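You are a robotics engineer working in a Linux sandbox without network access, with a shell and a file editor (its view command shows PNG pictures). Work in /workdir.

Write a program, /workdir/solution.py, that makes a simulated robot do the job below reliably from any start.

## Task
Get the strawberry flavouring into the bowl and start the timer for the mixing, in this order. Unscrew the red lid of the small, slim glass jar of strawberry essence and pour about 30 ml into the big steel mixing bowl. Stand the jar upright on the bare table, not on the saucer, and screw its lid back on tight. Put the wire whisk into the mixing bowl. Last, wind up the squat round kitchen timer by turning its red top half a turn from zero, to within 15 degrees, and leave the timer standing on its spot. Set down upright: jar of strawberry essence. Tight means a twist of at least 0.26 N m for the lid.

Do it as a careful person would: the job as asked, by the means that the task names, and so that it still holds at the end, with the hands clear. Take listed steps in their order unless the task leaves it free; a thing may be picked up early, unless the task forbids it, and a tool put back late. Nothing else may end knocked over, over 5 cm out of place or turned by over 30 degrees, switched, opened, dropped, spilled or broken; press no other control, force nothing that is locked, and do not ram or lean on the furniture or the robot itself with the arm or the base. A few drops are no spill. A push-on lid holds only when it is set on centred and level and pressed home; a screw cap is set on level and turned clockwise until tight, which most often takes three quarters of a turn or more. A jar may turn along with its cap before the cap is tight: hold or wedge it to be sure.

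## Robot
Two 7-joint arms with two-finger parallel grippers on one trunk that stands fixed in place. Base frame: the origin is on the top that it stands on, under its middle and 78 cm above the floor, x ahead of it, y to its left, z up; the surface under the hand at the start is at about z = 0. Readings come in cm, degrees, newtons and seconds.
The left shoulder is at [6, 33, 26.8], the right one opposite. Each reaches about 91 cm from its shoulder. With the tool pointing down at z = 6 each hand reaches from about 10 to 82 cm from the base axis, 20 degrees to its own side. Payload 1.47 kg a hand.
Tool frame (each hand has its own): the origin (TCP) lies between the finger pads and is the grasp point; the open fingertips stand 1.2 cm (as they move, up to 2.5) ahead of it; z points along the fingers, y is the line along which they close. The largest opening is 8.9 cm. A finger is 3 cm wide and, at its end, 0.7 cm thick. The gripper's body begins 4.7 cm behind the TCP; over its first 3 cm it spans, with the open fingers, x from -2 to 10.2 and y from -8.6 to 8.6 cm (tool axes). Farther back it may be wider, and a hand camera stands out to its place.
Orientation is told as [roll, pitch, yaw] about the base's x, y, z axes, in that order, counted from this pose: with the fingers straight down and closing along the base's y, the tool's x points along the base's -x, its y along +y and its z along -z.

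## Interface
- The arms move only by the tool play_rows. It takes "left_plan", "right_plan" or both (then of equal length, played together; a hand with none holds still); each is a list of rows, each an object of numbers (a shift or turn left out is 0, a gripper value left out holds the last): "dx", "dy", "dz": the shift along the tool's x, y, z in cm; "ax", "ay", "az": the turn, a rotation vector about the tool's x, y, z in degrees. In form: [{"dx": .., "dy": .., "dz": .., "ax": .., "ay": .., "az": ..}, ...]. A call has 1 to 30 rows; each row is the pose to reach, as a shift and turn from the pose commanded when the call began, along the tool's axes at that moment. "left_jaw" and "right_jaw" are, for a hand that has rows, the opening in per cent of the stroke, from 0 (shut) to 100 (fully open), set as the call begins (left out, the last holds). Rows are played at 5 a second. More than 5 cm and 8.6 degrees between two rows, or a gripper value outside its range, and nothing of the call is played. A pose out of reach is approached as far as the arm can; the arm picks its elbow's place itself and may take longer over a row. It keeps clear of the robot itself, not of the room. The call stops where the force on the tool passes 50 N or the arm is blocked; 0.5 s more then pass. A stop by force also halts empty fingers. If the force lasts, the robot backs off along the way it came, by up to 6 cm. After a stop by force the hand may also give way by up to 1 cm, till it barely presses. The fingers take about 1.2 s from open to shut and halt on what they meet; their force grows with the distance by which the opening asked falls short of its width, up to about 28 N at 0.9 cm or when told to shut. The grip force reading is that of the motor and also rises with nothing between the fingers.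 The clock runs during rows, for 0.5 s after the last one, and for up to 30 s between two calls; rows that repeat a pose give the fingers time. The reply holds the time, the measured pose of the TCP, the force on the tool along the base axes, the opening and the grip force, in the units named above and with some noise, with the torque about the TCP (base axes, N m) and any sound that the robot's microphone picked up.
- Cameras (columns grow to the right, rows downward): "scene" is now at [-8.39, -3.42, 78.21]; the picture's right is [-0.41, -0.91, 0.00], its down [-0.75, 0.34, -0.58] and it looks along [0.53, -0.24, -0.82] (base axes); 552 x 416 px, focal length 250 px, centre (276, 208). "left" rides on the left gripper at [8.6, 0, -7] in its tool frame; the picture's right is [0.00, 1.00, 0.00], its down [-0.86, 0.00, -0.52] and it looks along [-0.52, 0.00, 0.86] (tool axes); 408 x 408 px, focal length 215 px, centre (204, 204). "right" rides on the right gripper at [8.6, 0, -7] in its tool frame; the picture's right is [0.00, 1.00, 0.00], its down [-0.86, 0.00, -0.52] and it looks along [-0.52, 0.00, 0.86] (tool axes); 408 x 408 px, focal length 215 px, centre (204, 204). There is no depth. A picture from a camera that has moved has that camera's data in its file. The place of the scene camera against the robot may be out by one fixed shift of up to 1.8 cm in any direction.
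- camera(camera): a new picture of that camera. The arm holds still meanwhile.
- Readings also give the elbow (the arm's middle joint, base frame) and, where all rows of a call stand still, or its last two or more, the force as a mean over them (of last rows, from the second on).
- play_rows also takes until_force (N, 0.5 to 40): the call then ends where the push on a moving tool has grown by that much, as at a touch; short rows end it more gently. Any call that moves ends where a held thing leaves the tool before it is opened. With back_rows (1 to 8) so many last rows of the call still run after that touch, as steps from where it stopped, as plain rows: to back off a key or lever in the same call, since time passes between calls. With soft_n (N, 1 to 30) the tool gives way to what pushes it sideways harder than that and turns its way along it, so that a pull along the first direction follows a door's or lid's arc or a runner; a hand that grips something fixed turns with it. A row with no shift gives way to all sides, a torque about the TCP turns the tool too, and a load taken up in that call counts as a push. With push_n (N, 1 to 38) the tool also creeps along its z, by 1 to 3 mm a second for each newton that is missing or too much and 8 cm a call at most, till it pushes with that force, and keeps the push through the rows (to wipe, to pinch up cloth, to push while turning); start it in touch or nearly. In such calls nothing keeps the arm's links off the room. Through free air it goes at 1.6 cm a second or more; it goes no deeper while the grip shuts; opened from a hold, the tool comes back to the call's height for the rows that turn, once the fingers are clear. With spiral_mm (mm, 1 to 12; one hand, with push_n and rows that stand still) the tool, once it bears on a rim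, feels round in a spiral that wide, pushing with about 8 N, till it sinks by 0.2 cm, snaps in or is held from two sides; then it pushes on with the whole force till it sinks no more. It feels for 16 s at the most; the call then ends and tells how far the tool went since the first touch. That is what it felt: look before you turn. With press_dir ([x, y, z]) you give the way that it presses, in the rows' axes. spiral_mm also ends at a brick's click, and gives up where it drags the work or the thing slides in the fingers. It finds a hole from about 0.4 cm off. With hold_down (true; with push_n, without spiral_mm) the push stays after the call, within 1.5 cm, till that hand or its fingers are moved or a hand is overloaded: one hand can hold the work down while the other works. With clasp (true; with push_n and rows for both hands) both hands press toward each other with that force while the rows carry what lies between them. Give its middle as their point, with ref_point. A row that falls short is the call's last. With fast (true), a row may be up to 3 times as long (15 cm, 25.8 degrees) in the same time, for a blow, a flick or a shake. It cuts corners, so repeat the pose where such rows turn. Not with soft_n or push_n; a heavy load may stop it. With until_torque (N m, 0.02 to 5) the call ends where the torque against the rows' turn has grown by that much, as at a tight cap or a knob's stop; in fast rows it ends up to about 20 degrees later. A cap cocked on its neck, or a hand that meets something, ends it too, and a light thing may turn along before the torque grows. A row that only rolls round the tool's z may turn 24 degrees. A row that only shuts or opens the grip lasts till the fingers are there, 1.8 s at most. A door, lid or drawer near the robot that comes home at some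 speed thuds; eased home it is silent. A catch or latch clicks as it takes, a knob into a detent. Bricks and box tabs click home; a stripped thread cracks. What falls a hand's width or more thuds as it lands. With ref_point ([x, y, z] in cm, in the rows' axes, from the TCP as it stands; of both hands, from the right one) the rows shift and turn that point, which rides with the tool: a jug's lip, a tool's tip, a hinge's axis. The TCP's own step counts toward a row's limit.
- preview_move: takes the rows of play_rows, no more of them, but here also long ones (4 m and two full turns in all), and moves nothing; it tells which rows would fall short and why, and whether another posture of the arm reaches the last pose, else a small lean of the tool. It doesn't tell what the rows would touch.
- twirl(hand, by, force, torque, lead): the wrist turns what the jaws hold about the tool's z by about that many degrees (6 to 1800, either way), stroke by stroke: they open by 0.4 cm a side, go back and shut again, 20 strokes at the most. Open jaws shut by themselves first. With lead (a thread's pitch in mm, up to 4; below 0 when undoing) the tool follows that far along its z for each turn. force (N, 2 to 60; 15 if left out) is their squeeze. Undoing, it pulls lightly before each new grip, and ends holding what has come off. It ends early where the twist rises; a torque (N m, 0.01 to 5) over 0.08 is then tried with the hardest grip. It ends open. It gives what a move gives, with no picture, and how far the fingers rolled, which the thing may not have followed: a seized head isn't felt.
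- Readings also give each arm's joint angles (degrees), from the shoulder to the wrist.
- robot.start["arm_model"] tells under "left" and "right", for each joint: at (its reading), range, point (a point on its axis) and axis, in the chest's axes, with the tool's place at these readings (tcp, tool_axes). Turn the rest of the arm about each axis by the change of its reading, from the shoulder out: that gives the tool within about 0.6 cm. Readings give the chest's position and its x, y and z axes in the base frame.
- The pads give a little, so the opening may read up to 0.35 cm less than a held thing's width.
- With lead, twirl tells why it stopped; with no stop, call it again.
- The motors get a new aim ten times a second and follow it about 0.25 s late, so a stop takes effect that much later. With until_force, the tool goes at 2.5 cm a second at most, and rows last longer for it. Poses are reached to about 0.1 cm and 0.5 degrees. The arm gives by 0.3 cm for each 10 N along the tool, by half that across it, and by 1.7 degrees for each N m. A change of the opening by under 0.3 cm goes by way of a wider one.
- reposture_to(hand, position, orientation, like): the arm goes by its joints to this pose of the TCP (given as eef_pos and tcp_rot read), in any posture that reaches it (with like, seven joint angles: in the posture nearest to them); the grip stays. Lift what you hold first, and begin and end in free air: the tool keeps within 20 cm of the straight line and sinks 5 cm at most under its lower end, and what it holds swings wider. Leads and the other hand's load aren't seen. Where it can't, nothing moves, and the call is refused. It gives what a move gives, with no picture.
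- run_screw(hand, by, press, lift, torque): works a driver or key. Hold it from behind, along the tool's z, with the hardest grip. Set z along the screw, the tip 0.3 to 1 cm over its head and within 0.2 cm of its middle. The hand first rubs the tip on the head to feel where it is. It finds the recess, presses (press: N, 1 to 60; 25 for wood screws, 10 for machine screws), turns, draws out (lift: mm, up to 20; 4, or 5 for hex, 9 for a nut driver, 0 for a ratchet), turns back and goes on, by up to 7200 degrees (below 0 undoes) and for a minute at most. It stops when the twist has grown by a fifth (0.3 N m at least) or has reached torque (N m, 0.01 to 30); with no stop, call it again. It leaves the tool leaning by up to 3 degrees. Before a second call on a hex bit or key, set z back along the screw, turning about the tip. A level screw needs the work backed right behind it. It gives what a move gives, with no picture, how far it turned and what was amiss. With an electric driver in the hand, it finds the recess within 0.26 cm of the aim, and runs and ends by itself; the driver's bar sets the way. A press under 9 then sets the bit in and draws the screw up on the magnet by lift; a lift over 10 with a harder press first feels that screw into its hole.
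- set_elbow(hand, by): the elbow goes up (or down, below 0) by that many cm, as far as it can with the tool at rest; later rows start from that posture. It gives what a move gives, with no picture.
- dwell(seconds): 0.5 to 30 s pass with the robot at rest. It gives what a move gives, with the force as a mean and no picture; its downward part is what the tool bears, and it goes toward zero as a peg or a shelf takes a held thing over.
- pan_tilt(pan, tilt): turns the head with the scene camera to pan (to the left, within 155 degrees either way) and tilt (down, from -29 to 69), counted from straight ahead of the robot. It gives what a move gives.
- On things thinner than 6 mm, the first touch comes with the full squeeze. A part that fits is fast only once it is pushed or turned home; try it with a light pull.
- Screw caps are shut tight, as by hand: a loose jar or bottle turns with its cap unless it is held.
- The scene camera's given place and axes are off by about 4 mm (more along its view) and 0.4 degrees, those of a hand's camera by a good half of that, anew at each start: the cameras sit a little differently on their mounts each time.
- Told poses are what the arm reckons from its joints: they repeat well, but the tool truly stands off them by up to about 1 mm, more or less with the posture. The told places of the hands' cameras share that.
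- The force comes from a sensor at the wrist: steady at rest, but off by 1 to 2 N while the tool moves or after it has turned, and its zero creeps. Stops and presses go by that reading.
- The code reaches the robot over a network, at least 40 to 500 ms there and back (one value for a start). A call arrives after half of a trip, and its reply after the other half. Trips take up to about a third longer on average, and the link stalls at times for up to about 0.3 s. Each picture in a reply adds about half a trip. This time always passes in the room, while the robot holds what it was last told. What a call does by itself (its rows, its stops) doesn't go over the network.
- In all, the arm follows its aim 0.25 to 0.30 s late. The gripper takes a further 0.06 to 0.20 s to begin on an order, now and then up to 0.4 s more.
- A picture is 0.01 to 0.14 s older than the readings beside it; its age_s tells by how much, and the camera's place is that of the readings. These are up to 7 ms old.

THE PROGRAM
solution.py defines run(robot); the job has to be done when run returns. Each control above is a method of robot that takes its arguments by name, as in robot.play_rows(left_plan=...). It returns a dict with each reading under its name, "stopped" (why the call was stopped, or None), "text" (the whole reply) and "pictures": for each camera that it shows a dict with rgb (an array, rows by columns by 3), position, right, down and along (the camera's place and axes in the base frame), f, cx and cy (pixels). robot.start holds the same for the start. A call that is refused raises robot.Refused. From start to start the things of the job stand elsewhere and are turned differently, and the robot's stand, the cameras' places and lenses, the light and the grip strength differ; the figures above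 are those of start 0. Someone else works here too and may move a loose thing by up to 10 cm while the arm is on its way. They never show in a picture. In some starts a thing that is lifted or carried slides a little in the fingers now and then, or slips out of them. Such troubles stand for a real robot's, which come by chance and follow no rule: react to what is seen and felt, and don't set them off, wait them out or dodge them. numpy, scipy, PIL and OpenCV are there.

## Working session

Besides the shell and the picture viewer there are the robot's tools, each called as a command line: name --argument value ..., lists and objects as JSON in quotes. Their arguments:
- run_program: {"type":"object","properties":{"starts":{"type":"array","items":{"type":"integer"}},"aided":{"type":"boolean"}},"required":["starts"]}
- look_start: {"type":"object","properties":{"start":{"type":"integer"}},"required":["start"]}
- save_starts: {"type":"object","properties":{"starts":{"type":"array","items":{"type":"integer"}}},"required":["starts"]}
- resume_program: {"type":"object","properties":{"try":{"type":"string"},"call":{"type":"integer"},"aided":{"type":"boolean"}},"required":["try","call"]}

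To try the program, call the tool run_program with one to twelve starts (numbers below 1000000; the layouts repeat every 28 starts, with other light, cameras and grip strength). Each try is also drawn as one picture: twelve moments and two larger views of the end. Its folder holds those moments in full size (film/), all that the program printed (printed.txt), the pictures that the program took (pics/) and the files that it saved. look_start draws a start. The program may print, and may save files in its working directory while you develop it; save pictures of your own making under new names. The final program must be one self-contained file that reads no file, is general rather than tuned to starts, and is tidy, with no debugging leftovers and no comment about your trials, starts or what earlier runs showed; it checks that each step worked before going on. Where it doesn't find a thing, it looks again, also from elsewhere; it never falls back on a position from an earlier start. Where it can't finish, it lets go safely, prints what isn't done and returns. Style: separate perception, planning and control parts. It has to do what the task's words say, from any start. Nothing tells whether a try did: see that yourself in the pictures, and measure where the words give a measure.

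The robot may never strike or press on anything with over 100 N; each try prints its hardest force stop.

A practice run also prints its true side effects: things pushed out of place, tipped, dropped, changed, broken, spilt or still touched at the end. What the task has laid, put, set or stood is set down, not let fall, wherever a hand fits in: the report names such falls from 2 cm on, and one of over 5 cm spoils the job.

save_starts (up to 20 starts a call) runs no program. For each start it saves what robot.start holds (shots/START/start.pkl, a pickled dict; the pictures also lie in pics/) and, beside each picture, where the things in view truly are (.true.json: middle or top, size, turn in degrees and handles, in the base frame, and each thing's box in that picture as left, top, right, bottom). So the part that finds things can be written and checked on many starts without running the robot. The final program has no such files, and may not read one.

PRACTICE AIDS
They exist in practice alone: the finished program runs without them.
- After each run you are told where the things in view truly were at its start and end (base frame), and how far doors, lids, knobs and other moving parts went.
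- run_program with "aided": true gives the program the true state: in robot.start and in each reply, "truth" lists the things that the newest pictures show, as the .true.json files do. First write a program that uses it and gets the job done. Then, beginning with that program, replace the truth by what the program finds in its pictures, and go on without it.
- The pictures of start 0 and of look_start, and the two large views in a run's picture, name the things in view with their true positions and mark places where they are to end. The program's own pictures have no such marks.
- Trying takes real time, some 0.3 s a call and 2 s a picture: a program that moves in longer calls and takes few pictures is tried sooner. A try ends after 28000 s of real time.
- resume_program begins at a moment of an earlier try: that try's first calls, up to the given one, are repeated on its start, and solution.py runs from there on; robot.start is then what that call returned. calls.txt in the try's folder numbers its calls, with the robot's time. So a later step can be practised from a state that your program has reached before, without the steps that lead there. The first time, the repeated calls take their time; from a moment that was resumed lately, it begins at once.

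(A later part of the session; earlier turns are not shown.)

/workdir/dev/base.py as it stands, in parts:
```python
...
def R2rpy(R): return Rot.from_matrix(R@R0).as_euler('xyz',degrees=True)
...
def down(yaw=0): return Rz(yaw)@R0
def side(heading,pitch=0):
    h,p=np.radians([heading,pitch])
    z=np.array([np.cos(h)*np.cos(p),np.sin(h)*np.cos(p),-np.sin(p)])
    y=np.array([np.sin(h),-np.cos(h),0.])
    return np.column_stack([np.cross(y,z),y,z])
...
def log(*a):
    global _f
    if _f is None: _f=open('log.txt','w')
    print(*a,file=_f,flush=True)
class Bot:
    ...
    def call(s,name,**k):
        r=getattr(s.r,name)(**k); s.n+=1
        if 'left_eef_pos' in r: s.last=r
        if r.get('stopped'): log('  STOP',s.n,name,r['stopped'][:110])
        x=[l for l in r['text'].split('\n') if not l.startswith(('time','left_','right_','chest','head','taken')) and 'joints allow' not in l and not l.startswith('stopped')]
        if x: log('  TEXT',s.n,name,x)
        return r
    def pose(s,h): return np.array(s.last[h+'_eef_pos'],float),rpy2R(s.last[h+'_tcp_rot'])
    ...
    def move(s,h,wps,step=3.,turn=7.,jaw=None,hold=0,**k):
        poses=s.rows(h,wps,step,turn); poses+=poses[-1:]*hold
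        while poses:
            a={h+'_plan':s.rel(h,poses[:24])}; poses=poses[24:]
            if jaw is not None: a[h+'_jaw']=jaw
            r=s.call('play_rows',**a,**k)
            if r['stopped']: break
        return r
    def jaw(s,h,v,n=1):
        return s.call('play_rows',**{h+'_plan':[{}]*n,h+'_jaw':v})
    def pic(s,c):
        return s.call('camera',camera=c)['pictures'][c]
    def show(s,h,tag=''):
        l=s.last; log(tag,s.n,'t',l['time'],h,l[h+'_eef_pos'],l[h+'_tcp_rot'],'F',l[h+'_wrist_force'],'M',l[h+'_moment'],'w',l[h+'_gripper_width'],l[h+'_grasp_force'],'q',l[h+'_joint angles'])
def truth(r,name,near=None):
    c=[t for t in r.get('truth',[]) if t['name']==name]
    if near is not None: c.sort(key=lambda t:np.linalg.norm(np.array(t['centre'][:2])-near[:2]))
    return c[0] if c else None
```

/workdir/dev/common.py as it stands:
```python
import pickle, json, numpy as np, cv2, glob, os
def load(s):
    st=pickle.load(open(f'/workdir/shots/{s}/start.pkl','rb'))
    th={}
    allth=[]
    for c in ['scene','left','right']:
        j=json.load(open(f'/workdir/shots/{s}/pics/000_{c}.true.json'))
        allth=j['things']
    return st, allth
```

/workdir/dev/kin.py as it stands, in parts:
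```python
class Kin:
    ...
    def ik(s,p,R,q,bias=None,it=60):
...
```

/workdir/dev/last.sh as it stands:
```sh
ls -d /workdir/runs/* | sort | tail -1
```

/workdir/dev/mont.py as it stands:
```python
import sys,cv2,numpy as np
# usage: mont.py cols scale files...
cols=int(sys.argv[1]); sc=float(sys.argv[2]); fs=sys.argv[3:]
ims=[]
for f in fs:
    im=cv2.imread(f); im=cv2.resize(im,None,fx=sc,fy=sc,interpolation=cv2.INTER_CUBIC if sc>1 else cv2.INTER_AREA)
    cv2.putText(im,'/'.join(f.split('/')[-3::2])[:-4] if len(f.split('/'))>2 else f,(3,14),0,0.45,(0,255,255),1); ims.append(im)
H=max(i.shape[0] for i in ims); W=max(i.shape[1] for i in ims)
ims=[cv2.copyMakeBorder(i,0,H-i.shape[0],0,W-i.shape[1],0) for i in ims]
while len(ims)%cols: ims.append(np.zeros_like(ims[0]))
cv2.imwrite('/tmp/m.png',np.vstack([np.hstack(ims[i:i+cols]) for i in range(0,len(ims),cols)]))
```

resume_program --try "006_start0" --call 41 --aided true

```text
start 0: the program ran to its end; ended at 175 s after 41 calls; force stops 0; side effects: essence jar is still touched; essence jar/cap is still touched; picture: runs/007_start0/film.png
truly, at the start (base frame, cm): jar of strawberry essence middle [30.0, -24.1, 5.6], turned -90.0 degrees; steel mixing bowl middle [54.0, -16.1, 6.3], turned -90.0 degrees; work table top [32.0, 25.0, 0.0], turned -90.0 degrees; whisk middle [55.0, 11.1, 2.7], turned 0.0 degrees; dial middle [13.1, -4.0, 4.8], turned to 0.0 degrees (shut 0.0, open 355.0); lid middle [30.0, -24.1, 10.1], turned -90.0 degrees; lid middle [70.5, 16.9, 26.8], turned -90.0 degrees; rose middle [39.8, -36.2, 4.0], turned -90.0 degrees; leafy cutting middle [39.9, -39.3, 4.3], turned -90.0 degrees; sieve middle [36.6, 24.5, 2.7], turned -146.0 degrees; saucer middle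 [30.0, -24.1, 1.0], turned -90.0 degrees; glass plate middle [41.2, 26.3, 1.1], turned -90.0 degrees
truly, at the end (base frame, cm): jar of strawberry essence middle [50.6, -17.1, 19.1], turned -35.0 degrees; steel mixing bowl middle [54.0, -16.1, 6.3], turned -90.0 degrees; work table top [32.0, 25.0, 0.0], turned -90.0 degrees; whisk middle [55.0, 11.1, 2.7], turned 0.0 degrees; dial middle [13.1, -4.0, 4.8], turned to 0.0 degrees (shut 0.0, open 355.0); lid middle [22.0, -22.0, 28.1], turned 151.0 degrees; rose middle [39.8, -36.2, 4.0], turned -90.0 degrees; leafy cutting middle [39.9, -39.3, 4.3], turned -90.0 degrees; saucer middle [30.0, -24.1, 1.0], turned -90.0 degrees; small glass middle [40.0, -37.0, 2.3], turned -90.0 degrees; dish of oil middle [67.0, 3.9, 2.3], turned -90.0 degrees; kitchen timer middle [13.1, -4.0, 1.7], turned 97.0 degrees; sunflower oil bottle middle [70.5, 16.9, 13.7], turned -90.0 degrees; lid middle [70.5, 16.9, 26.8], turned -90.0 degrees
truly, parts that move: dial turns from 0 (shut) to 355 (open) degrees: 0 at the start, 0 to 0 on the way, 0 at the end
```

```bash
cd /workdir; D=$(dev/last.sh); cut -c1-330 $D/log.txt; python3 dev/mont.py 4 1 $(ls $D/pics/*left.png | grep -v 000_)
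```

```text
R [27.41 -8.88 12.16] [ 0.  -0.9 69.2] L [27.8  -8.42  4.74] [ 1.4 78.3 50.9]
table 5 123.7 [0.18, -0.07, -0.21] [0.0, -0.01, -0.03]
air 7 126.5 [0.03, 0.03, -1.77] [0.0, -0.01, 0.01]
lip [ 5.28 -1.54 -0.42] -1.0
 8 t 131.6 left [50.41, -16.39, 18.67] [0.2, 77.9, 105.1] F [-1.4, -0.1, -1.4] M [0.07, -0.02, 0.2] w 4.2 27.5 q [61.9, 26.2, -25.1, 116.6, 132.3, 54.7, -143.1]
ready 9 133.1 [-1.35, 0.13, -1.3] [0.08, -0.01, 0.16]
tilt 45 11 t 135.7 left [47.37, -17.16, 17.69] [78.6, 43.7, 178.6] F [-1.3, 1.1, -3.7] M [-0.28, -0.06, 0.17] w 4.2 27.0 q [55.5, 27.6, -19.4, 118.0, 127.3, 64.3, -100.3]
w 12 137.2 [-1.1, 0.88, -3.43] [-0.25, -0.05, 0.16]
w 13 138.8 [-1.08, 0.86, -3.4] [-0.22, -0.05, 0.15]
tilt 0 14 t 141.5 left [50.34, -16.32, 18.67] [-0.3, 77.8, 104.6] F [-1.6, 0.3, -1.4] M [0.08, -0.03, 0.22] w 4.2 27.1 q [61.5, 25.9, -24.6, 116.8, 132.2, 54.4, -143.4]
w 15 143.0 [-1.15, 0.05, -1.55] [0.03, -0.02, 0.15]
w 16 144.6 [-1.22, 0.01, -1.49] [0.08, -0.01, 0.16]
tilt 60 17 t 147.8 left [46.75, -17.39, 17.76] [83.2, 29.1, -178.6] F [-1.4, 1.0, -4.1] M [-0.33, -0.05, 0.17] w 4.2 27.3 q [52.4, 28.2, -16.4, 118.1, 126.6, 67.2, -86.9]
w 18 149.4 [-1.28, 0.91, -4.05] [-0.34, -0.04, 0.17]
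w 19 151.0 [-1.25, 0.93, -3.96] [-0.33, -0.05, 0.22]
tilt 65 21 t 151.9 left [46.67, -17.36, 18.18] [84.5, 24.4, -178.5] F [-1.2, 0.7, -4.5] M [-0.38, -0.05, 0.16] w 4.2 26.7 q [51.3, 28.2, -15.8, 118.0, 125.7, 68.6, -82.1]
w 22 153.5 [-1.36, 0.78, -4.24] [-0.35, -0.04, 0.19]
w 23 155.1 [-1.45, 0.73, -4.23] [-0.37, -0.04, 0.2]
tilt 70 25 t 156.0 left [46.61, -17.35, 18.64] [85.8, 19.1, -177.6] F [-1.4, 0.9, -4.5] M [-0.4, -0.04, 0.19] w 4.2 27.6 q [50.5, 27.9, -15.0, 118.2, 126.0, 69.2, -77.1]
w 26 157.6 [-1.56, 0.97, -4.43] [-0.39, -0.05, 0.23]
w 27 159.2 [-1.53, 0.94, -4.43] [-0.36, -0.04, 0.24]
tilt 73 29 t 160.1 left [46.6, -17.44, 18.99] [86.4, 17.1, -177.4] F [-1.6, 1.4, -4.3] M [-0.36, -0.04, 0.23] w 4.2 27.0 q [50.1, 27.7, -14.7, 118.2, 126.0, 69.5, -75.1]
w 30 161.7 [-1.56, 1.1, -4.46] [-0.44, -0.04, 0.25]
w 31 163.3 [-1.56, 1.06, -4.52] [-0.39, -0.04, 0.17]
tilt 76 33 t 164.2 left [46.62, -17.33, 19.21] [87.0, 13.5, -177.2] F [-1.6, 0.9, -4.2] M [-0.34, -0.04, 0.23] w 4.2 27.2 q [49.5, 27.6, -14.2, 118.2, 125.8, 70.1, -71.6]
w 34 165.8 [-1.62, 0.91, -4.35] [-0.37, -0.05, 0.24]
w 35 167.4 [-1.58, 0.99, -4.43] [-0.35, -0.04, 0.2]
tilt 0 37 t 171.5 left [50.39, -16.41, 18.79] [-0.3, 78.1, 104.5] F [-0.8, 0.0, -1.3] M [0.08, 0.0, 0.12] w 4.2 26.7 q [61.1, 26.0, -24.3, 116.6, 132.1, 54.7, -143.4]
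w 38 173.1 [-1.1, 0.18, -1.42] [0.07, 0.0, 0.12]
w 39 174.7 [-1.06, 0.21, -1.3] [0.05, -0.01, 0.14]
{'name': 'jar of strawberry essence', 'centre': [50.6, -17.1, 19.1], 'size': [4.3, 4.3, 10.0], 'yaw': -35.0, 'tilt': 0, 'foot_top_z': [14.0, 24.1]} {'name': 'steel mixing bowl', 'centre': [54.0, -16.1, 6.3], 'size': [26.0, 25.6, 12.5], 'yaw': -90.0, 'tilt': 0, 'foot_top_z': [0.0, 12.5]}
```

View /tmp/m.png

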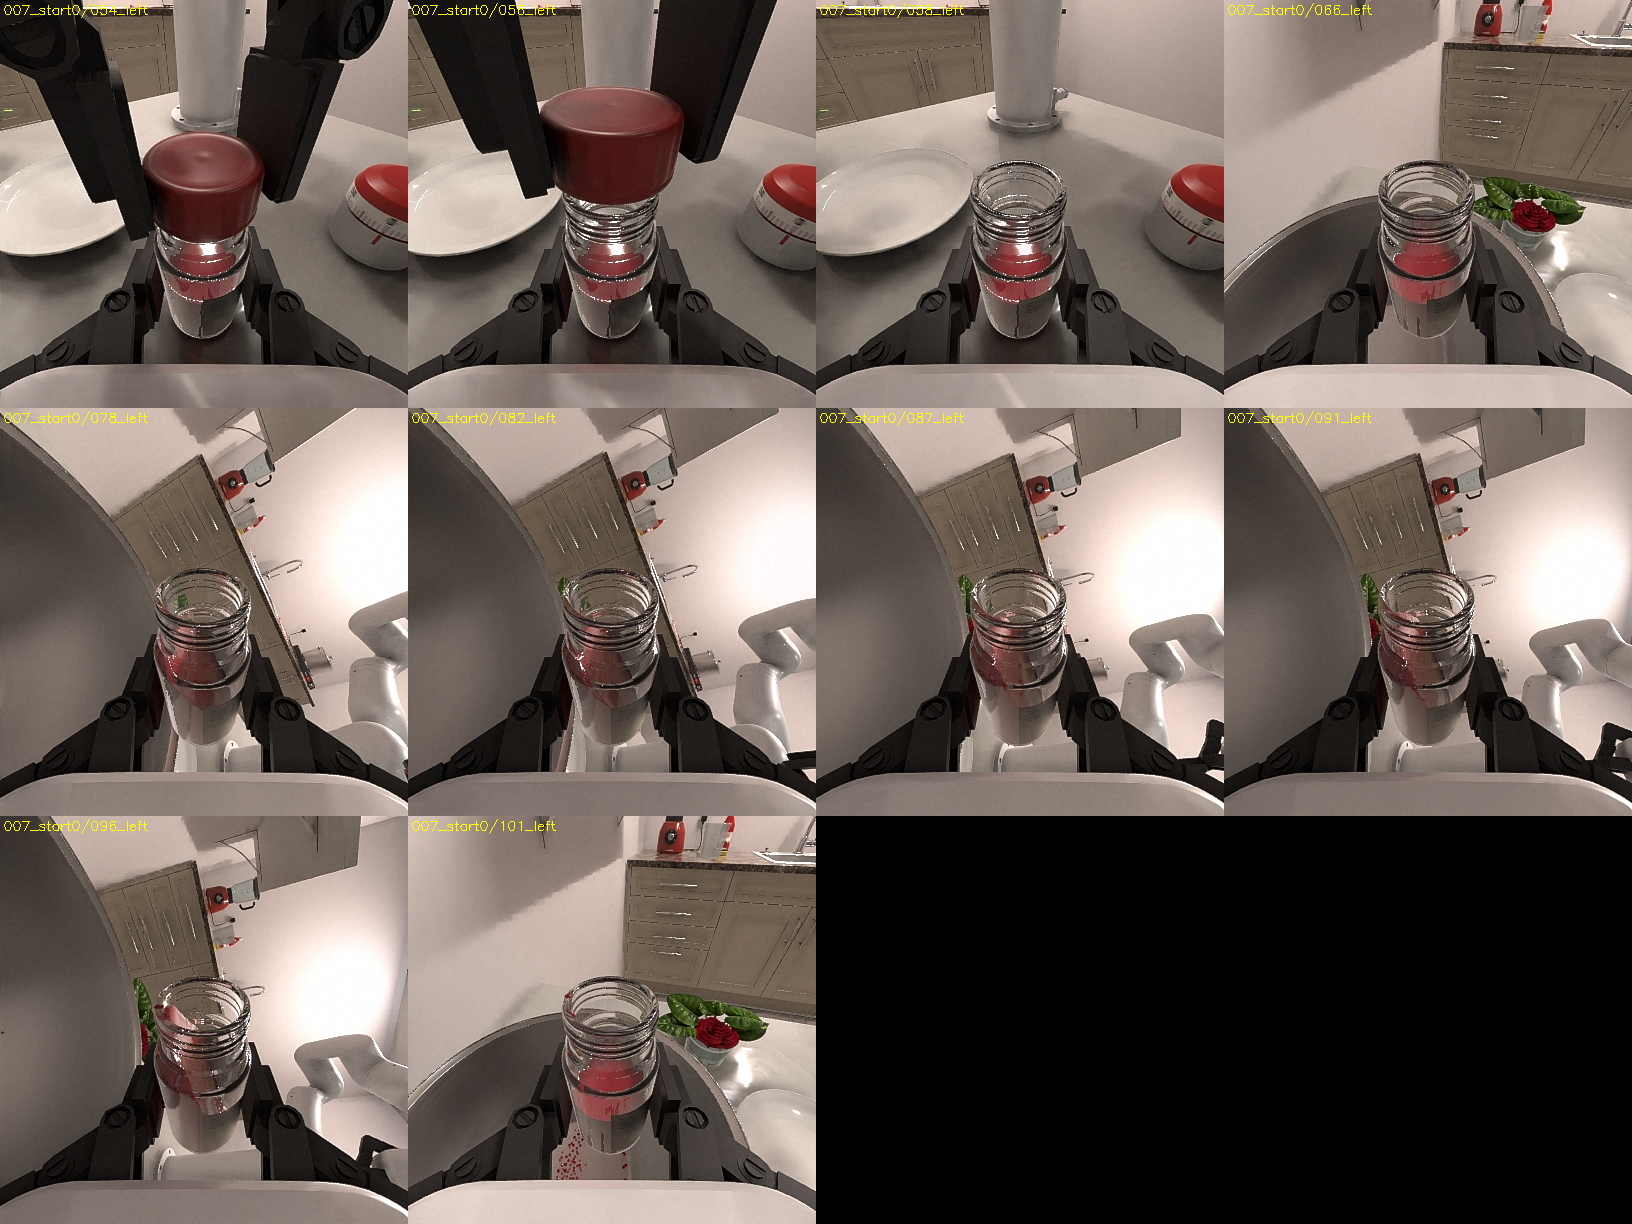

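```bash
cd /workdir; cat > dev/crop.py <<'E'
import sys,cv2,numpy as np
# usage: crop.py cols scale x0 y0 x1 y1 files...
cols=int(sys.argv[1]); sc=float(sys.argv[2]); x0,y0,x1,y1=map(int,sys.argv[3:7]); fs=sys.argv[7:]
ims=[]
for f in fs:
    im=cv2.imread(f)[y0:y1,x0:x1]; im=cv2.resize(im,None,fx=sc,fy=sc,interpolation=cv2.INTER_CUBIC)
    cv2.putText(im,'/'.join(f.split('/')[-3::2])[:-4],(3,14),0,0.45,(0,255,255),1); ims.append(im)
while len(ims)%cols: ims.append(np.zeros_like(ims[0]))
cv2.imwrite('/tmp/m.png',np.vstack([np.hstack(ims[i:i+cols]) for i in range(0,len(ims),cols)]))
E
P=runs/007_start0/pics; python3 dev/crop.py 3 4.5 140 150 270 365 $P/066_left.png $P/096_left.png $P/101_left.png
```

```text
(no output)
```

View /tmp/m.png

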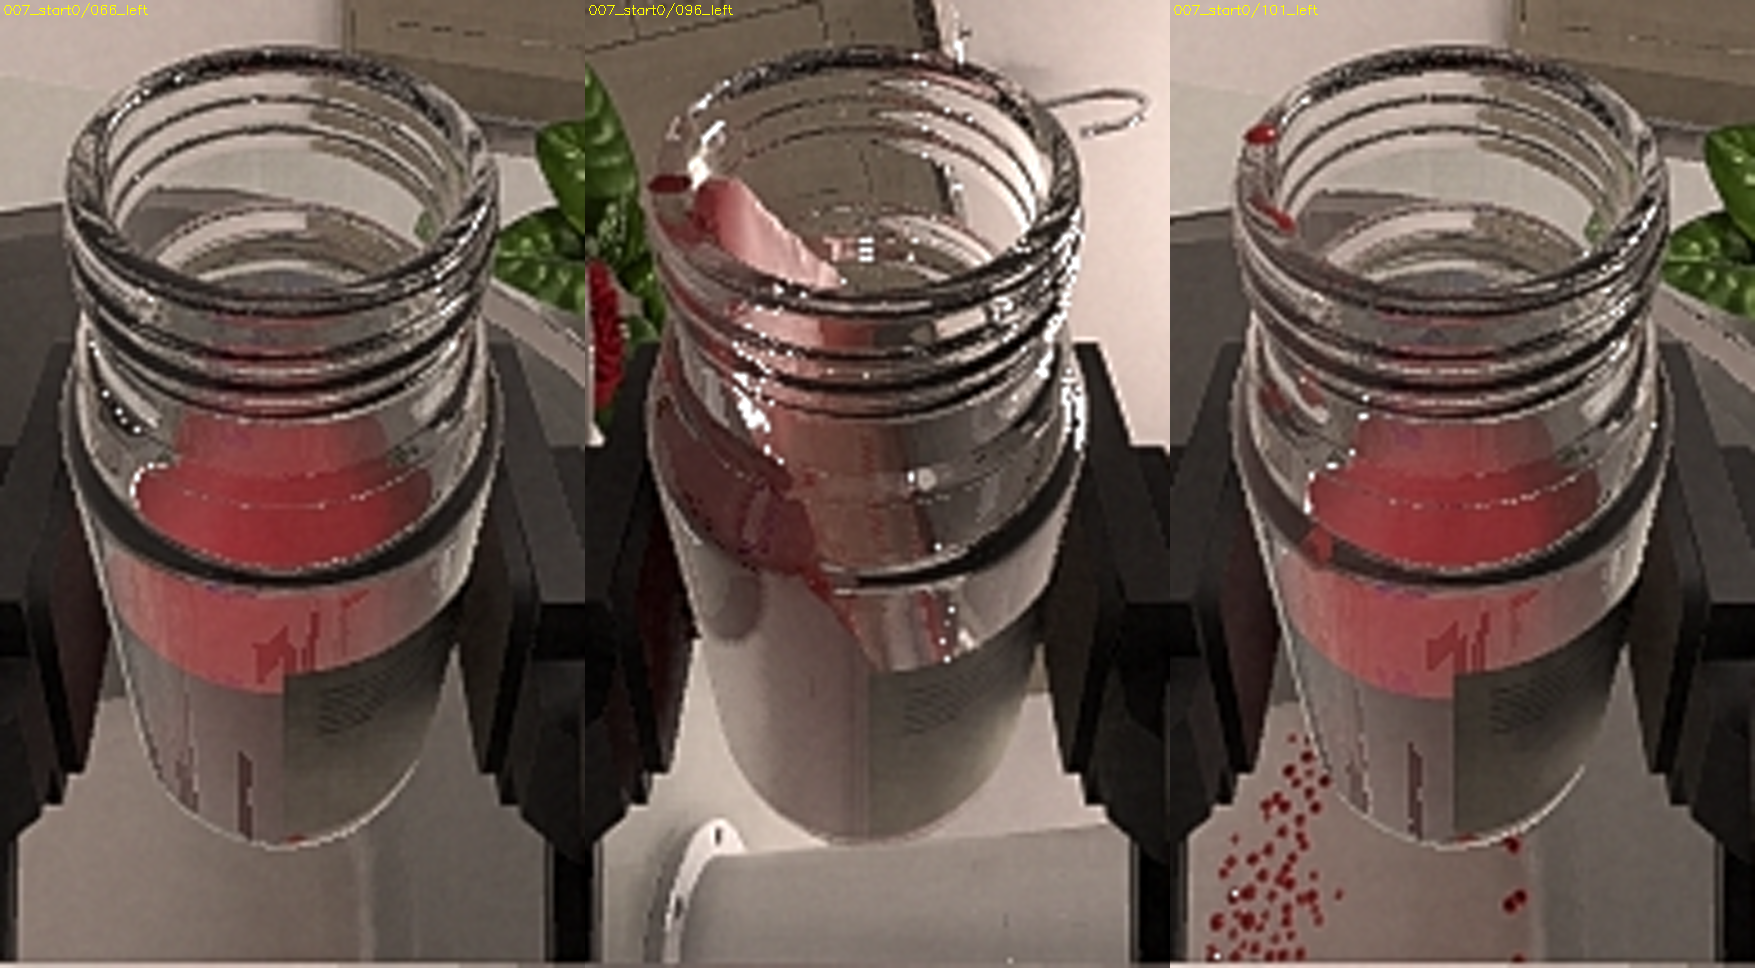

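```bash
cd /workdir; cat >> dev/common.py <<'E'
def project(c,P):
    d=np.asarray(P,float)-np.asarray(c['position']); z=d@np.asarray(c['along'])
    return np.stack([c['cx']+c['f']*(d@np.asarray(c['right']))/z, c['cy']+c['f']*(d@np.asarray(c['down']))/z],-1)
def loadpic(f):
    c=json.load(open(f[:-4]+'.json')); c={k:(np.array(v) if isinstance(v,list) else v) for k,v in c.items()}; c['rgb']=cv2.imread(f)[...,::-1].copy(); return c
def sample(c,P,interp=cv2.INTER_CUBIC):
    uv=(project(c,P)-0.5).astype(np.float32)
    return cv2.remap(c['rgb'],uv[...,0],uv[...,1],interp)
E
python3 -c "
import sys; sys.path.insert(0,'dev')
from common import *
ims=[]
for s in range(40):
    st,th=load(s); j=np.array([t for t in th if t['name'].startswith('jar')][0]['centre'])
    c=st['pictures']['scene']; v=c['position'][:2]-j[:2]; a0=np.arctan2(v[1],v[0])
    a,z=np.meshgrid(a0+np.linspace(-1.2,1.2,70),np.linspace(12,0,240))
    P=np.stack([j[0]+2.1*np.cos(a),j[1]+2.1*np.sin(a),z],-1)
    im=sample(c,P)
    c=st['pictures']['left']; v=c['position'][:2]-j[:2]; a0=np.arctan2(v[1],v[0])
    a,z=np.meshgrid(a0+np.linspace(-1.2,1.2,70),np.linspace(12,0,240))
    P=np.stack([j[0]+2.1*np.cos(a),j[1]+2.1*np.sin(a),z],-1)
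    im=sample(c,P); cv2.putText(im,str(s),(2,235),0,.5,(255,255,0)); ims.append(im)
cv2.imwrite('/tmp/m.png',np.vstack([np.hstack(ims[:20]),np.hstack(ims[20:])])[...,::-1])
"
```

```text
(no output)
```

View /tmp/m.png

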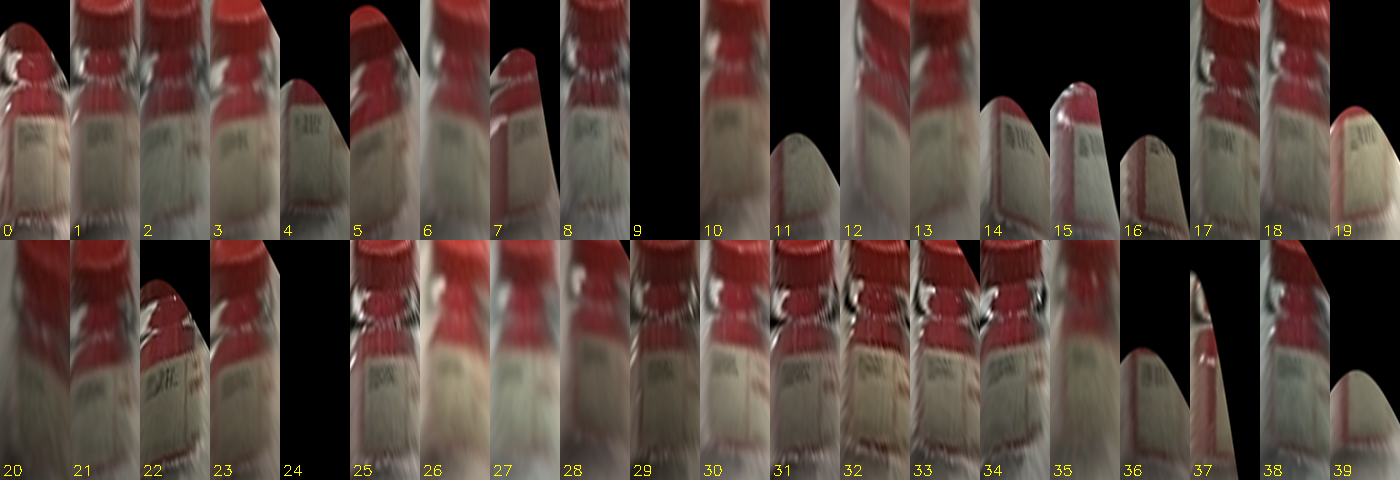

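```bash
cd /workdir; cat > dev/x6.py <<'E'
def run(robot):
    np.set_printoptions(precision=2,suppress=True,linewidth=200)
    b=Bot(robot)
    K={h:Kin(robot.start['arm_model'][h],np.array(robot.start['chest position'])) for h in('left','right')}
    jar=np.array(truth(robot.start,'jar of strawberry essence')['centre'])
    dial=np.array(truth(robot.start,'dial')['centre'])
    def weigh(h,tag,s=2):
        r=b.call('dwell',seconds=s); log(tag,r['time'],r[h+'_mean force'])
    b.move('right',[([jar[0],jar[1],20],down(0))],jaw=70); b.pic('right')
    jar=np.array(truth(b.last,'jar of strawberry essence')['centre'])
    b.move('right',[([jar[0],jar[1],11.9],down(0))],hold=2)
    weigh('right','empty');weigh('right','empty')
    b.jaw('right',0); b.show('right','grip')
    b.move('right',[([jar[0],jar[1],13],None)],step=1); weigh('right','lifted'); weigh('right','lifted')
    b.move('right',[([jar[0],jar[1],32],None),([jar[0],-15,32],down(50))])
    Q=side(-130,0); hd=Q[:,2]; P=np.array([jar[0],-15,32-11.3+5.0-8.6])-4*hd
    q,e=K['left'].ik(P-6*hd,Q,[60,30,-30,140,100,90,-160])
    b.call('reposture_to',hand='left',position=list(P-6*hd),orientation=list(R2rpy(Q)),like=list(q))
    b.move('left',[(P,Q)],hold=2); b.pic('left'); log(truth(b.last,'jar of strawberry essence')); b.show('right')
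    b.move('left',[(P-12*hd+[0,0,10],Q)])
    b.move('right',[([jar[0],jar[1],25],down(0)),([jar[0],jar[1],12.6],down(0))]); b.move('right',[([jar[0],jar[1],11],None)],step=.2,until_force=3)
    b.jaw('right',100)
    b.move('right',[([jar[0],jar[1],22],None),([dial[0],dial[1],22],None),([dial[0],dial[1],14],None)]); b.pic('right')
    dial=np.array(truth(b.last,'dial')['centre'])
    b.move('right',[([dial[0],dial[1],6.0],None)],hold=2,step=2)
    b.jaw('right',0); b.show('right','dial grip')
    push={29:0,41:8,24:15,35:25}[int(dial[0])]
    for k in range(3):
        kw={'push_n':push} if push else {}
        b.call('play_rows',right_plan=[{}]*3+[{'az':a} for a in np.linspace(6,60,10)]+[{'az':60.}],**kw); b.show('right','turn'); b.pic('right')
        log(truth(b.last,'dial'),truth(b.last,'kitchen timer'))
    b.jaw('right',100); b.pic('right'); log(b.last['time'],truth(b.last,'dial'),truth(b.last,'kitchen timer'))
    p,Q=b.pose('right'); b.move('right',[(p+[0,0,8],Q)]); b.call('dwell',seconds=15); b.pic('right'); log(b.last['time'],truth(b.last,'dial'),truth(b.last,'kitchen timer'))
E
cat dev/base.py dev/kin.py dev/x6.py > solution.py
```

```text
(no output)
```

run_program --starts '[2,5,12,14]' --aided true

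```text
start 2: the program ran to its end; ended at 72 s after 32 calls; force stops 0; side effects: none; picture: runs/008_start2/film.png
truly, at the start (base frame, cm): jar of strawberry essence middle [32.7, -23.0, 5.6], turned -90.0 degrees; steel mixing bowl middle [56.7, -15.0, 6.3], turned -90.0 degrees; work table top [32.0, 20.0, 0.0], turned -90.0 degrees; whisk middle [57.6, 12.2, 2.7], turned 0.0 degrees; dial middle [29.1, -8.0, 4.8], turned to 0.0 degrees (shut 0.0, open 355.0); lid middle [32.7, -23.0, 10.1], turned -90.0 degrees; kitchen timer middle [29.1, -8.0, 1.7], turned 120.0 degrees; rose middle [39.8, -41.2, 4.0], turned -90.0 degrees; saucer middle [32.7, -23.0, 1.0], turned -90.0 degrees; leafy cutting middle [39.9, -44.3, 4.3], turned -90.0 degrees
truly, at the end (base frame, cm): jar of strawberry essence middle [32.6, -23.0, 5.6], turned -90.0 degrees; steel mixing bowl middle [56.7, -15.0, 6.3], turned -90.0 degrees; work table top [32.0, 20.0, 0.0], turned -90.0 degrees; whisk middle [57.6, 12.2, 2.7], turned 0.0 degrees; dial middle [29.2, -8.0, 4.8], turned to 58.7 degrees (shut 0.0, open 355.0); kitchen timer middle [29.2, -8.0, 1.7], turned 1.0 degrees; lid middle [32.6, -23.0, 10.1], turned -90.0 degrees; saucer middle [32.7, -23.0, 1.0], turned -90.0 degrees; rose middle [39.8, -41.2, 4.0], turned -90.0 degrees; lid middle [73.2, 18.0, 26.8], turned -90.0 degrees; dish of oil middle [69.7, 5.0, 2.3], turned -90.0 degrees; small glass middle [40.0, -42.0, 2.3], turned -90.0 degrees; leafy cutting middle [39.9, -44.3, 4.3], turned -90.0 degrees; sieve middle [39.3, 25.6, 2.7], turned -146.0 degrees; sunflower oil bottle middle [73.2, 18.0, 13.7], turned -90.0 degrees; glass plate middle [43.9, 27.4, 1.1], turned -90.0 degrees
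truly, parts that move: dial turns from 0 (shut) to 355 (open) degrees: 0 at the start, 0 to 60.6 on the way, 58.7 at the end

start 5: the program ran to its end; ended at 85 s after 32 calls; force stops 0; side effects: none; picture: runs/008_start5/film.png
truly, at the start (base frame, cm): jar of strawberry essence middle [35.0, -24.3, 5.6], turned -90.0 degrees; steel mixing bowl middle [59.0, -16.3, 6.3], turned -90.0 degrees; work table top [37.0, 25.0, 0.0], turned -90.0 degrees; whisk middle [60.0, 11.0, 2.7], turned 0.0 degrees; dial middle [41.0, -8.6, 4.8], turned to 0.0 degrees (shut 0.0, open 355.0); lid middle [35.0, -24.3, 10.1], turned -90.0 degrees; lid middle [75.5, 16.7, 26.8], turned -90.0 degrees; sieve middle [41.6, 24.3, 2.7], turned -146.0 degrees; rose middle [44.8, -36.2, 4.0], turned -90.0 degrees; kitchen timer middle [41.0, -8.6, 1.7], turned -172.0 degrees; saucer middle [35.0, -24.3, 1.0], turned -90.0 degrees; glass plate middle [46.2, 26.1, 1.1], turned -90.0 degrees; leafy cutting middle [44.9, -39.3, 4.3], turned -90.0 degrees
truly, at the end (base frame, cm): jar of strawberry essence middle [34.9, -24.3, 5.6], turned -90.0 degrees; steel mixing bowl middle [59.3, -17.1, 6.3], turned -82.0 degrees; work table top [37.0, 25.0, 0.0], turned -90.0 degrees; whisk middle [60.0, 11.0, 2.7], turned 0.0 degrees; dial middle [41.0, -8.5, 4.8], turned to 177.4 degrees (shut 0.0, open 355.0); kitchen timer middle [41.0, -8.5, 1.7], turned -172.0 degrees; lid middle [34.9, -24.3, 10.1], turned -90.0 degrees; saucer middle [35.0, -24.3, 1.0], turned -90.0 degrees; rose middle [44.8, -36.2, 4.0], turned -90.0 degrees; small glass middle [45.0, -37.0, 2.3], turned -90.0 degrees; leafy cutting middle [44.9, -39.3, 4.3], turned -90.0 degrees;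 dish of oil middle [72.0, 3.7, 2.3], turned -90.0 degrees; lid middle [75.5, 16.7, 26.8], turned -90.0 degrees; sieve middle [41.6, 24.3, 2.7], turned -146.0 degrees; glass plate middle [46.2, 26.1, 1.1], turned -90.0 degrees; sunflower oil bottle middle [75.5, 16.7, 13.7], turned -90.0 degrees
truly, parts that move: dial turns from 0 (shut) to 355 (open) degrees: 0 at the start, 0 to 179.6 on the way, 177.4 at the end

start 12: the program ran to its end; ended at 75 s after 32 calls; force stops 0; side effects: none; picture: runs/008_start12/film.png
truly, at the start (base frame, cm): jar of strawberry essence middle [30.0, -27.4, 5.6], turned -90.0 degrees; steel mixing bowl middle [54.1, -21.6, 6.3], turned -87.0 degrees; work table top [32.0, 20.0, 0.0], turned -90.0 degrees; whisk middle [55.0, 7.8, 2.7], turned 0.0 degrees; dial middle [24.3, -9.4, 4.8], turned to 0.0 degrees (shut 0.0, open 355.0); lid middle [30.0, -27.4, 10.1], turned -90.0 degrees; lid middle [70.5, 13.6, 26.8], turned -90.0 degrees; rose middle [39.8, -41.2, 4.0], turned -90.0 degrees; saucer middle [30.0, -27.4, 1.0], turned -90.0 degrees; leafy cutting middle [39.9, -44.3, 4.3], turned -90.0 degrees; kitchen timer middle [24.3, -9.4, 1.7], turned 53.0 degrees; small glass middle [40.0, -42.0, 2.3], turned -90.0 degrees
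truly, at the end (base frame, cm): jar of strawberry essence middle [30.1, -27.4, 5.6], turned -90.0 degrees; steel mixing bowl middle [54.1, -21.6, 6.3], turned -87.0 degrees; work table top [32.0, 20.0, 0.0], turned -90.0 degrees; whisk middle [55.0, 7.8, 2.7], turned 0.0 degrees; dial middle [24.7, -9.1, 4.8], turned to 171.6 degrees (shut 0.0, open 355.0); kitchen timer middle [24.7, -9.1, 1.7], turned 47.0 degrees; lid middle [30.1, -27.4, 10.1], turned -90.0 degrees; saucer middle [30.0, -27.4, 1.0], turned -90.0 degrees; lid middle [70.5, 13.6, 26.8], turned -90.0 degrees; sieve middle [36.6, 21.1, 2.7], turned -146.0 degrees; rose middle [39.8, -41.2, 4.0], turned -90.0 degrees; glass plate middle [41.2, 22.9, 1.1], turned -90.0 degrees; dish of oil middle [67.0, 0.6, 2.3], turned -90.0 degrees; sunflower oil bottle middle [70.5, 13.6, 13.7], turned -90.0 degrees; small glass middle [40.0, -42.0, 2.3], turned -90.0 degrees; leafy cutting middle [39.9, -44.3, 4.3], turned -90.0 degrees
truly, parts that move: dial turns from 0 (shut) to 355 (open) degrees: 0 at the start, 0 to 174 on the way, 171.6 at the end

start 14: the program ran to its end; ended at 76 s after 32 calls; force stops 0; side effects: none; picture: runs/008_start14/film.png
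truly, at the start (base frame, cm): jar of strawberry essence middle [30.0, -25.9, 5.6], turned -90.0 degrees; steel mixing bowl middle [54.0, -17.9, 6.3], turned -90.0 degrees; work table top [32.0, 20.0, 0.0], turned -90.0 degrees; whisk middle [55.0, 9.3, 2.7], turned 0.0 degrees; dial middle [35.4, -6.0, 4.8], turned to 0.0 degrees (shut 0.0, open 355.0); lid middle [30.0, -25.9, 10.1], turned -90.0 degrees; kitchen timer middle [35.4, -6.0, 1.7], turned -162.0 degrees; lid middle [70.5, 15.1, 26.8], turned -90.0 degrees; rose middle [39.8, -41.2, 4.0], turned -90.0 degrees; leafy cutting middle [39.9, -44.3, 4.3], turned -90.0 degrees; sieve middle [36.6, 22.7, 2.7], turned -146.0 degrees; saucer middle [30.0, -25.9, 1.0], turned -90.0 degrees; small glass middle [40.0, -42.0, 2.3], turned -90.0 degrees; glass plate middle [41.2, 24.5, 1.1], turned -90.0 degrees; sunflower oil bottle middle [70.5, 15.1, 13.7], turned -90.0 degrees; dish of oil middle [67.0, 2.1, 2.3], turned -90.0 degrees
truly, at the end (base frame, cm): jar of strawberry essence middle [30.0, -25.8, 5.6], turned -90.0 degrees; steel mixing bowl middle [54.0, -17.9, 6.3], turned -90.0 degrees; work table top [32.0, 20.0, 0.0], turned -90.0 degrees; whisk middle [55.0, 9.3, 2.7], turned 0.0 degrees; dial middle [35.6, -5.7, 4.8], turned to 176.4 degrees (shut 0.0, open 355.0); kitchen timer middle [35.6, -5.7, 1.7], turned -163.0 degrees; lid middle [30.0, -25.8, 10.1], turned -90.0 degrees; saucer middle [30.0, -25.9, 1.0], turned -90.0 degrees; sieve middle [36.6, 22.7, 2.7], turned -146.0 degrees; glass plate middle [41.2, 24.5, 1.1], turned -90.0 degrees; dish of oil middle [67.0, 2.1, 2.3], turned -90.0 degrees; lid middle [70.5, 15.1, 26.8], turned -90.0 degrees; rose middle [39.8, -41.2,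 4.0], turned -90.0 degrees; small glass middle [40.0, -42.0, 2.3], turned -90.0 degrees; sunflower oil bottle middle [70.5, 15.1, 13.7], turned -90.0 degrees; leafy cutting middle [39.9, -44.3, 4.3], turned -90.0 degrees
truly, parts that move: dial turns from 0 (shut) to 355 (open) degrees: 0 at the start, 0 to 179.5 on the way, 176.4 at the end
```

```bash
cd /workdir; for D in $(ls -d runs/* | tail -4); do echo == $D; cut -c1-420 $D/log.txt | sed -e "s/'moves.*'now'/now/; s/'shut_open[^}]*//; s/'size': [^]]*],//; s/'foot_top[^}]*//"; done
```

```text
== runs/008_start12
empty 7.1 [-0.59, 0.02, 0.0]
empty 9.9 [-0.69, 0.1, 0.07]
grip 6 t 11.9 right [29.94, -27.39, 11.96] [0.0, 0.0, 0.0] F [-0.9, 0.0, 0.3] M [-0.02, -0.13, 0.0] w 3.92 27.0 q [56.3, -51.6, -47.0, 166.2, -40.7, 61.6, -135.1]
lifted 15.9 [-0.18, 0.04, -2.16]
lifted 18.6 [-0.17, 0.14, -2.12]
{'name': 'jar of strawberry essence', 'centre': [30.1, -15.0, 25.6],  'yaw': -40.0, 'tilt': 0, }
 13 t 26.6 right [29.97, -15.04, 31.99] [-0.2, -0.1, 49.8] F [-0.5, -0.1, -2.8] M [0.02, -0.07, -0.01] w 3.92 27.1 q [88.0, -46.0, -34.0, 131.9, -23.9, 88.7, -166.4]
  STOP 16 play_rows stopped in row 6 (right hand): the force on the tool changed by as much as was asked; the commanded pose now l
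dial grip 21 t 43.8 right [24.39, -9.43, 6.09] [0.1, 0.2, 0.1] F [-0.1, 0.0, 0.0] M [-0.02, -0.01, 0.0] w 6.2 26.8 q [78.4, -14.8, -29.3, 162.8, -13.7, 31.0, -118.4]
turn 22 t 47.3 right [24.45, -9.32, 6.09] [0.0, 0.1, -59.7] F [-2.5, -4.0, 13.2] M [-0.14, 0.06, 0.01] w 6.2 27.3 q [68.7, -13.6, -18.4, 162.8, -8.3, 30.3, -62.4]
{'name': 'dial', 'centre': [24.4, -9.2, 4.8], now: 59.0, } {'name': 'kitchen timer', 'centre': [24.4, -9.2, 1.7],  'yaw': 52.0, 'tilt': 0, }
turn 24 t 51.2 right [24.45, -9.25, 6.08] [0.1, 0.1, -119.7] F [-1.0, -1.3, 13.6] M [-0.09, 0.13, 0.01] w 6.2 26.9 q [59.3, -13.0, -7.9, 162.8, -3.6, 30.0, -5.6]
{'name': 'dial', 'centre': [24.5, -9.1, 4.8], now: 117.3, } {'name': 'kitchen timer', 'centre': [24.5, -9.1, 1.7],  'yaw': 50.0, 'tilt': 0, }
turn 26 t 55.1 right [24.58, -9.09, 6.1] [0.0, 0.2, -179.7] F [0.4, 1.9, 16.8] M [-0.52, 0.27, 0.01] w 6.2 26.7 q [50.2, -12.5, 2.2, 162.5, 0.6, 29.8, 51.5]
{'name': 'dial', 'centre': [24.7, -9.1, 4.8], now: 174.0, } {'name': 'kitchen timer', 'centre': [24.7, -9.1, 1.7],  'yaw': 47.0, 'tilt': 0, }
57.4 {'name': 'dial', 'centre': [24.7, -9.1, 4.8], now: 173.4, } {'name': 'kitchen timer', 'centre': [24.7, -9.1, 1.7],  'yaw': 47.0, 'tilt': 0, }
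74.9 {'name': 'dial', 'centre': [24.7, -9.1, 4.8], now: 171.7, } {'name': 'kitchen timer', 'centre': [24.7, -9.1, 1.7],  'yaw': 47.0, 'tilt': 0, }
== runs/008_start14
empty 7.0 [0.01, 0.04, 0.0]
empty 9.7 [0.09, 0.08, -0.01]
grip 6 t 11.8 right [29.98, -25.94, 11.91] [0.1, 0.1, -0.1] F [0.1, 0.1, 0.4] M [-0.01, 0.02, 0.0] w 3.93 27.6 q [61.0, -51.2, -48.6, 165.5, -41.6, 61.4, -131.2]
lifted 15.9 [0.04, -0.14, -2.12]
lifted 18.6 [0.09, -0.16, -2.11]
{'name': 'jar of strawberry essence', 'centre': [29.9, -14.9, 25.7],  'yaw': -40.0, 'tilt': 0, }
 13 t 26.9 right [29.88, -14.93, 31.98] [-0.3, 0.1, 50.2] F [-0.5, -0.1, -2.0] M [0.02, -0.07, -0.02] w 3.93 27.2 q [91.2, -47.2, -35.5, 131.6, -25.5, 89.9, -164.7]
  STOP 16 play_rows stopped in row 6 (right hand): the force on the tool changed by as much as was asked; the commanded pose now l
dial grip 21 t 44.6 right [35.4, -5.93, 5.98] [0.0, -0.2, 0.0] F [-0.3, 0.3, 0.5] M [-0.05, -0.03, -0.01] w 6.2 27.3 q [87.3, 6.4, -43.9, 143.4, 8.1, 32.1, -143.3]
turn 22 t 48.1 right [35.61, -5.71, 5.93] [0.2, 0.1, -59.8] F [-4.9, -2.3, 25.0] M [-0.23, 0.29, 0.04] w 6.2 27.0 q [91.5, 7.8, -47.9, 142.7, 11.1, 32.3, -85.7]
{'name': 'dial', 'centre': [35.6, -5.8, 4.8], now: 59.6, } {'name': 'kitchen timer', 'centre': [35.6, -5.8, 1.7],  'yaw': -162.0, 'tilt': 0, }
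turn 24 t 52.0 right [35.74, -5.66, 5.91] [-0.1, 0.3, -119.9] F [-3.8, -4.5, 26.4] M [-0.05, 0.17, 0.05] w 6.2 27.5 q [97.6, 9.3, -53.9, 142.4, 14.4, 32.7, -28.3]
{'name': 'dial', 'centre': [35.6, -5.7, 4.8], now: 119.5, } {'name': 'kitchen timer', 'centre': [35.6, -5.7, 1.7],  'yaw': -162.0, 'tilt': 0, }
turn 26 t 56.0 right [35.8, -5.71, 5.88] [-0.2, 0.3, 180.0] F [-1.8, -4.2, 24.8] M [-0.04, 0.18, 0.06] w 6.2 27.7 q [106.3, 12.1, -62.3, 142.1, 19.7, 33.4, 28.0]
{'name': 'dial', 'centre': [35.6, -5.7, 4.8], now: 179.5, } {'name': 'kitchen timer', 'centre': [35.6, -5.7, 1.7],  'yaw': -162.0, 'tilt': 0, }
58.4 {'name': 'dial', 'centre': [35.6, -5.7, 4.8], now: 178.2, } {'name': 'kitchen timer', 'centre': [35.6, -5.7, 1.7],  'yaw': -163.0, 'tilt': 0, }
75.8 {'name': 'dial', 'centre': [35.6, -5.7, 4.8], now: 176.4, } {'name': 'kitchen timer', 'centre': [35.6, -5.7, 1.7],  'yaw': -163.0, 'tilt': 0, }
== runs/008_start2
empty 6.8 [-0.11, -0.11, 0.12]
empty 9.4 [-0.12, 0.05, 0.07]
grip 6 t 10.9 right [32.78, -23.04, 11.94] [0.0, 0.0, 0.0] F [0.0, 0.5, 0.4] M [-0.03, 0.0, 0.0] w 3.94 27.8 q [60.5, -35.4, -42.8, 160.6, -30.4, 51.1, -136.2]
lifted 14.6 [0.02, -0.05, -1.91]
lifted 17.3 [-0.03, 0.05, -1.84]
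{'name': 'jar of strawberry essence', 'centre': [32.6, -15.1, 25.7],  'yaw': -40.0, 'tilt': 0, }
 13 t 25.4 right [32.68, -15.01, 31.99] [0.0, -0.3, 49.9] F [-0.2, 0.4, -2.2] M [-0.1, 0.08, 0.05] w 3.94 28.0 q [87.9, -42.6, -37.4, 129.1, -24.4, 87.1, -170.2]
  STOP 16 play_rows stopped in row 6 (right hand): the force on the tool changed by as much as was asked; the commanded pose now l
dial grip 21 t 42.0 right [29.11, -8.02, 6.0] [0.0, 0.0, 0.2] F [-0.2, 0.3, 0.1] M [-0.06, -0.02, 0.0] w 6.16 26.8 q [84.2, -6.5, -38.2, 155.1, -8.1, 30.3, -127.0]
turn 22 t 45.5 right [29.16, -8.01, 6.0] [0.0, 0.0, -59.7] F [-0.4, -0.4, 0.2] M [0.13, -0.13, -0.07] w 6.16 27.2 q [76.8, -5.9, -30.6, 155.0, -6.0, 30.3, -68.7]
{'name': 'dial', 'centre': [29.2, -8.0, 4.8], now: 21.5, } {'name': 'kitchen timer', 'centre': [29.2, -8.0, 1.7],  'yaw': 82.0, 'tilt': 0, }
turn 24 t 49.2 right [29.12, -8.05, 6.0] [0.0, -0.1, -119.7] F [0.2, -1.1, 0.0] M [0.26, -0.2, -0.11] w 6.16 27.6 q [70.0, -5.7, -23.6, 155.1, -4.5, 30.2, -9.9]
{'name': 'dial', 'centre': [29.1, -8.0, 4.8], now: 41.7, } {'name': 'kitchen timer', 'centre': [29.1, -8.0, 1.7],  'yaw': 42.0, 'tilt': 0, }
turn 26 t 52.9 right [29.16, -8.06, 6.0] [0.0, 0.0, -179.9] F [1.0, -1.7, 0.2] M [0.32, -0.19, -0.12] w 6.16 27.3 q [69.3, -5.6, -22.9, 155.1, -4.3, 30.2, 50.2]
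{'name': 'dial', 'centre': [29.2, -8.0, 4.8], now: 60.6, } {'name': 'kitchen timer', 'centre': [29.2, -8.0, 1.7],  'yaw': 1.0, 'tilt': 0, }
54.4 {'name': 'dial', 'centre': [29.2, -8.0, 4.8], now: 60.5, } {'name': 'kitchen timer', 'centre': [29.2, -8.0, 1.7],  'yaw': 1.0, 'tilt': 0, }
71.7 {'name': 'dial', 'centre': [29.2, -8.0, 4.8], now: 58.7, } {'name': 'kitchen timer', 'centre': [29.2, -8.0, 1.7],  'yaw': 1.0, 'tilt': 0, }
== runs/008_start5
empty 8.3 [0.5, 0.22, 0.24]
empty 11.3 [0.42, 0.23, 0.17]
grip 6 t 13.6 right [35.04, -24.29, 11.94] [0.0, 0.0, 0.0] F [0.4, 0.1, 0.4] M [-0.03, 0.08, 0.0] w 3.93 26.8 q [65.3, -34.5, -50.6, 157.2, -34.0, 51.6, -137.2]
lifted 18.0 [0.43, 0.19, -2.13]
lifted 20.9 [0.44, 0.42, -2.04]
{'name': 'jar of strawberry essence', 'centre': [35.0, -15.0, 25.7],  'yaw': -40.0, 'tilt': 0, }
 13 t 29.9 right [34.99, -14.94, 32.01] [-0.1, 0.1, 50.2] F [0.3, 0.4, -2.0] M [-0.1, 0.03, 0.01] w 3.93 26.7 q [92.1, -40.9, -42.6, 125.7, -26.4, 87.2, -171.5]
  STOP 16 play_rows stopped in row 5 (right hand): the force on the tool changed by as much as was asked; the commanded pose now l
dial grip 21 t 49.8 right [40.93, -8.61, 5.94] [0.1, -0.1, -0.2] F [-0.1, 0.2, 0.5] M [-0.04, 0.02, 0.01] w 6.12 27.6 q [89.3, 15.1, -53.3, 137.2, 21.2, 35.4, -160.4]
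turn 22 t 53.6 right [41.03, -8.5, 5.93] [0.1, 0.0, -60.1] F [-1.7, -0.6, 8.2] M [0.04, 0.13, 0.0] w 6.12 27.8 q [96.7, 19.1, -60.7, 136.4, 28.0, 37.3, -105.4]
{'name': 'dial', 'centre': [41.1, -8.6, 4.8], now: 59.7, } {'name': 'kitchen timer', 'centre': [41.1, -8.6, 1.7],  'yaw': -172.0, 'tilt': 0, }
turn 24 t 58.1 right [41.11, -8.51, 5.95] [0.2, 0.0, -120.3] F [-0.4, -1.4, 9.6] M [0.04, 0.27, -0.01] w 6.12 27.4 q [104.1, 25.8, -68.4, 135.2, 37.8, 41.1, -52.1]
{'name': 'dial', 'centre': [41.1, -8.6, 4.8], now: 119.6, } {'name': 'kitchen timer', 'centre': [41.1, -8.6, 1.7],  'yaw': -172.0, 'tilt': 0, }
turn 26 t 62.6 right [41.11, -8.55, 5.95] [0.1, 0.2, 179.7] F [1.3, -0.1, 7.1] M [0.04, 0.26, -0.01] w 6.12 27.3 q [109.4, 34.7, -74.7, 134.1, 48.3, 47.0, 0.7]
{'name': 'dial', 'centre': [41.0, -8.5, 4.8], now: 179.6, } {'name': 'kitchen timer', 'centre': [41.0, -8.5, 1.7],  'yaw': -172.0, 'tilt': 0, }
65.5 {'name': 'dial', 'centre': [41.0, -8.5, 4.8], now: 179.3, } {'name': 'kitchen timer', 'centre': [41.0, -8.5, 1.7],  'yaw': -172.0, 'tilt': 0, }
83.9 {'name': 'dial', 'centre': [41.0, -8.5, 4.8], now: 177.5, } {'name': 'kitchen timer', 'centre': [41.0, -8.5, 1.7],  'yaw': -172.0, 'tilt': 0, }
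```

```bash
cd /workdir; ls runs/008_start2/pics | grep png | tr '\n' ' '; python3 dev/crop.py 4 2.6 124 0 284 260 $(ls runs/008_*/pics/*left.png | grep -v 000_)
```

```text
000_left.png 000_right.png 000_scene.png 002_right.png 017_left.png 025_right.png 030_right.png 032_right.png 035_right.png 037_right.png 041_right.png 
```

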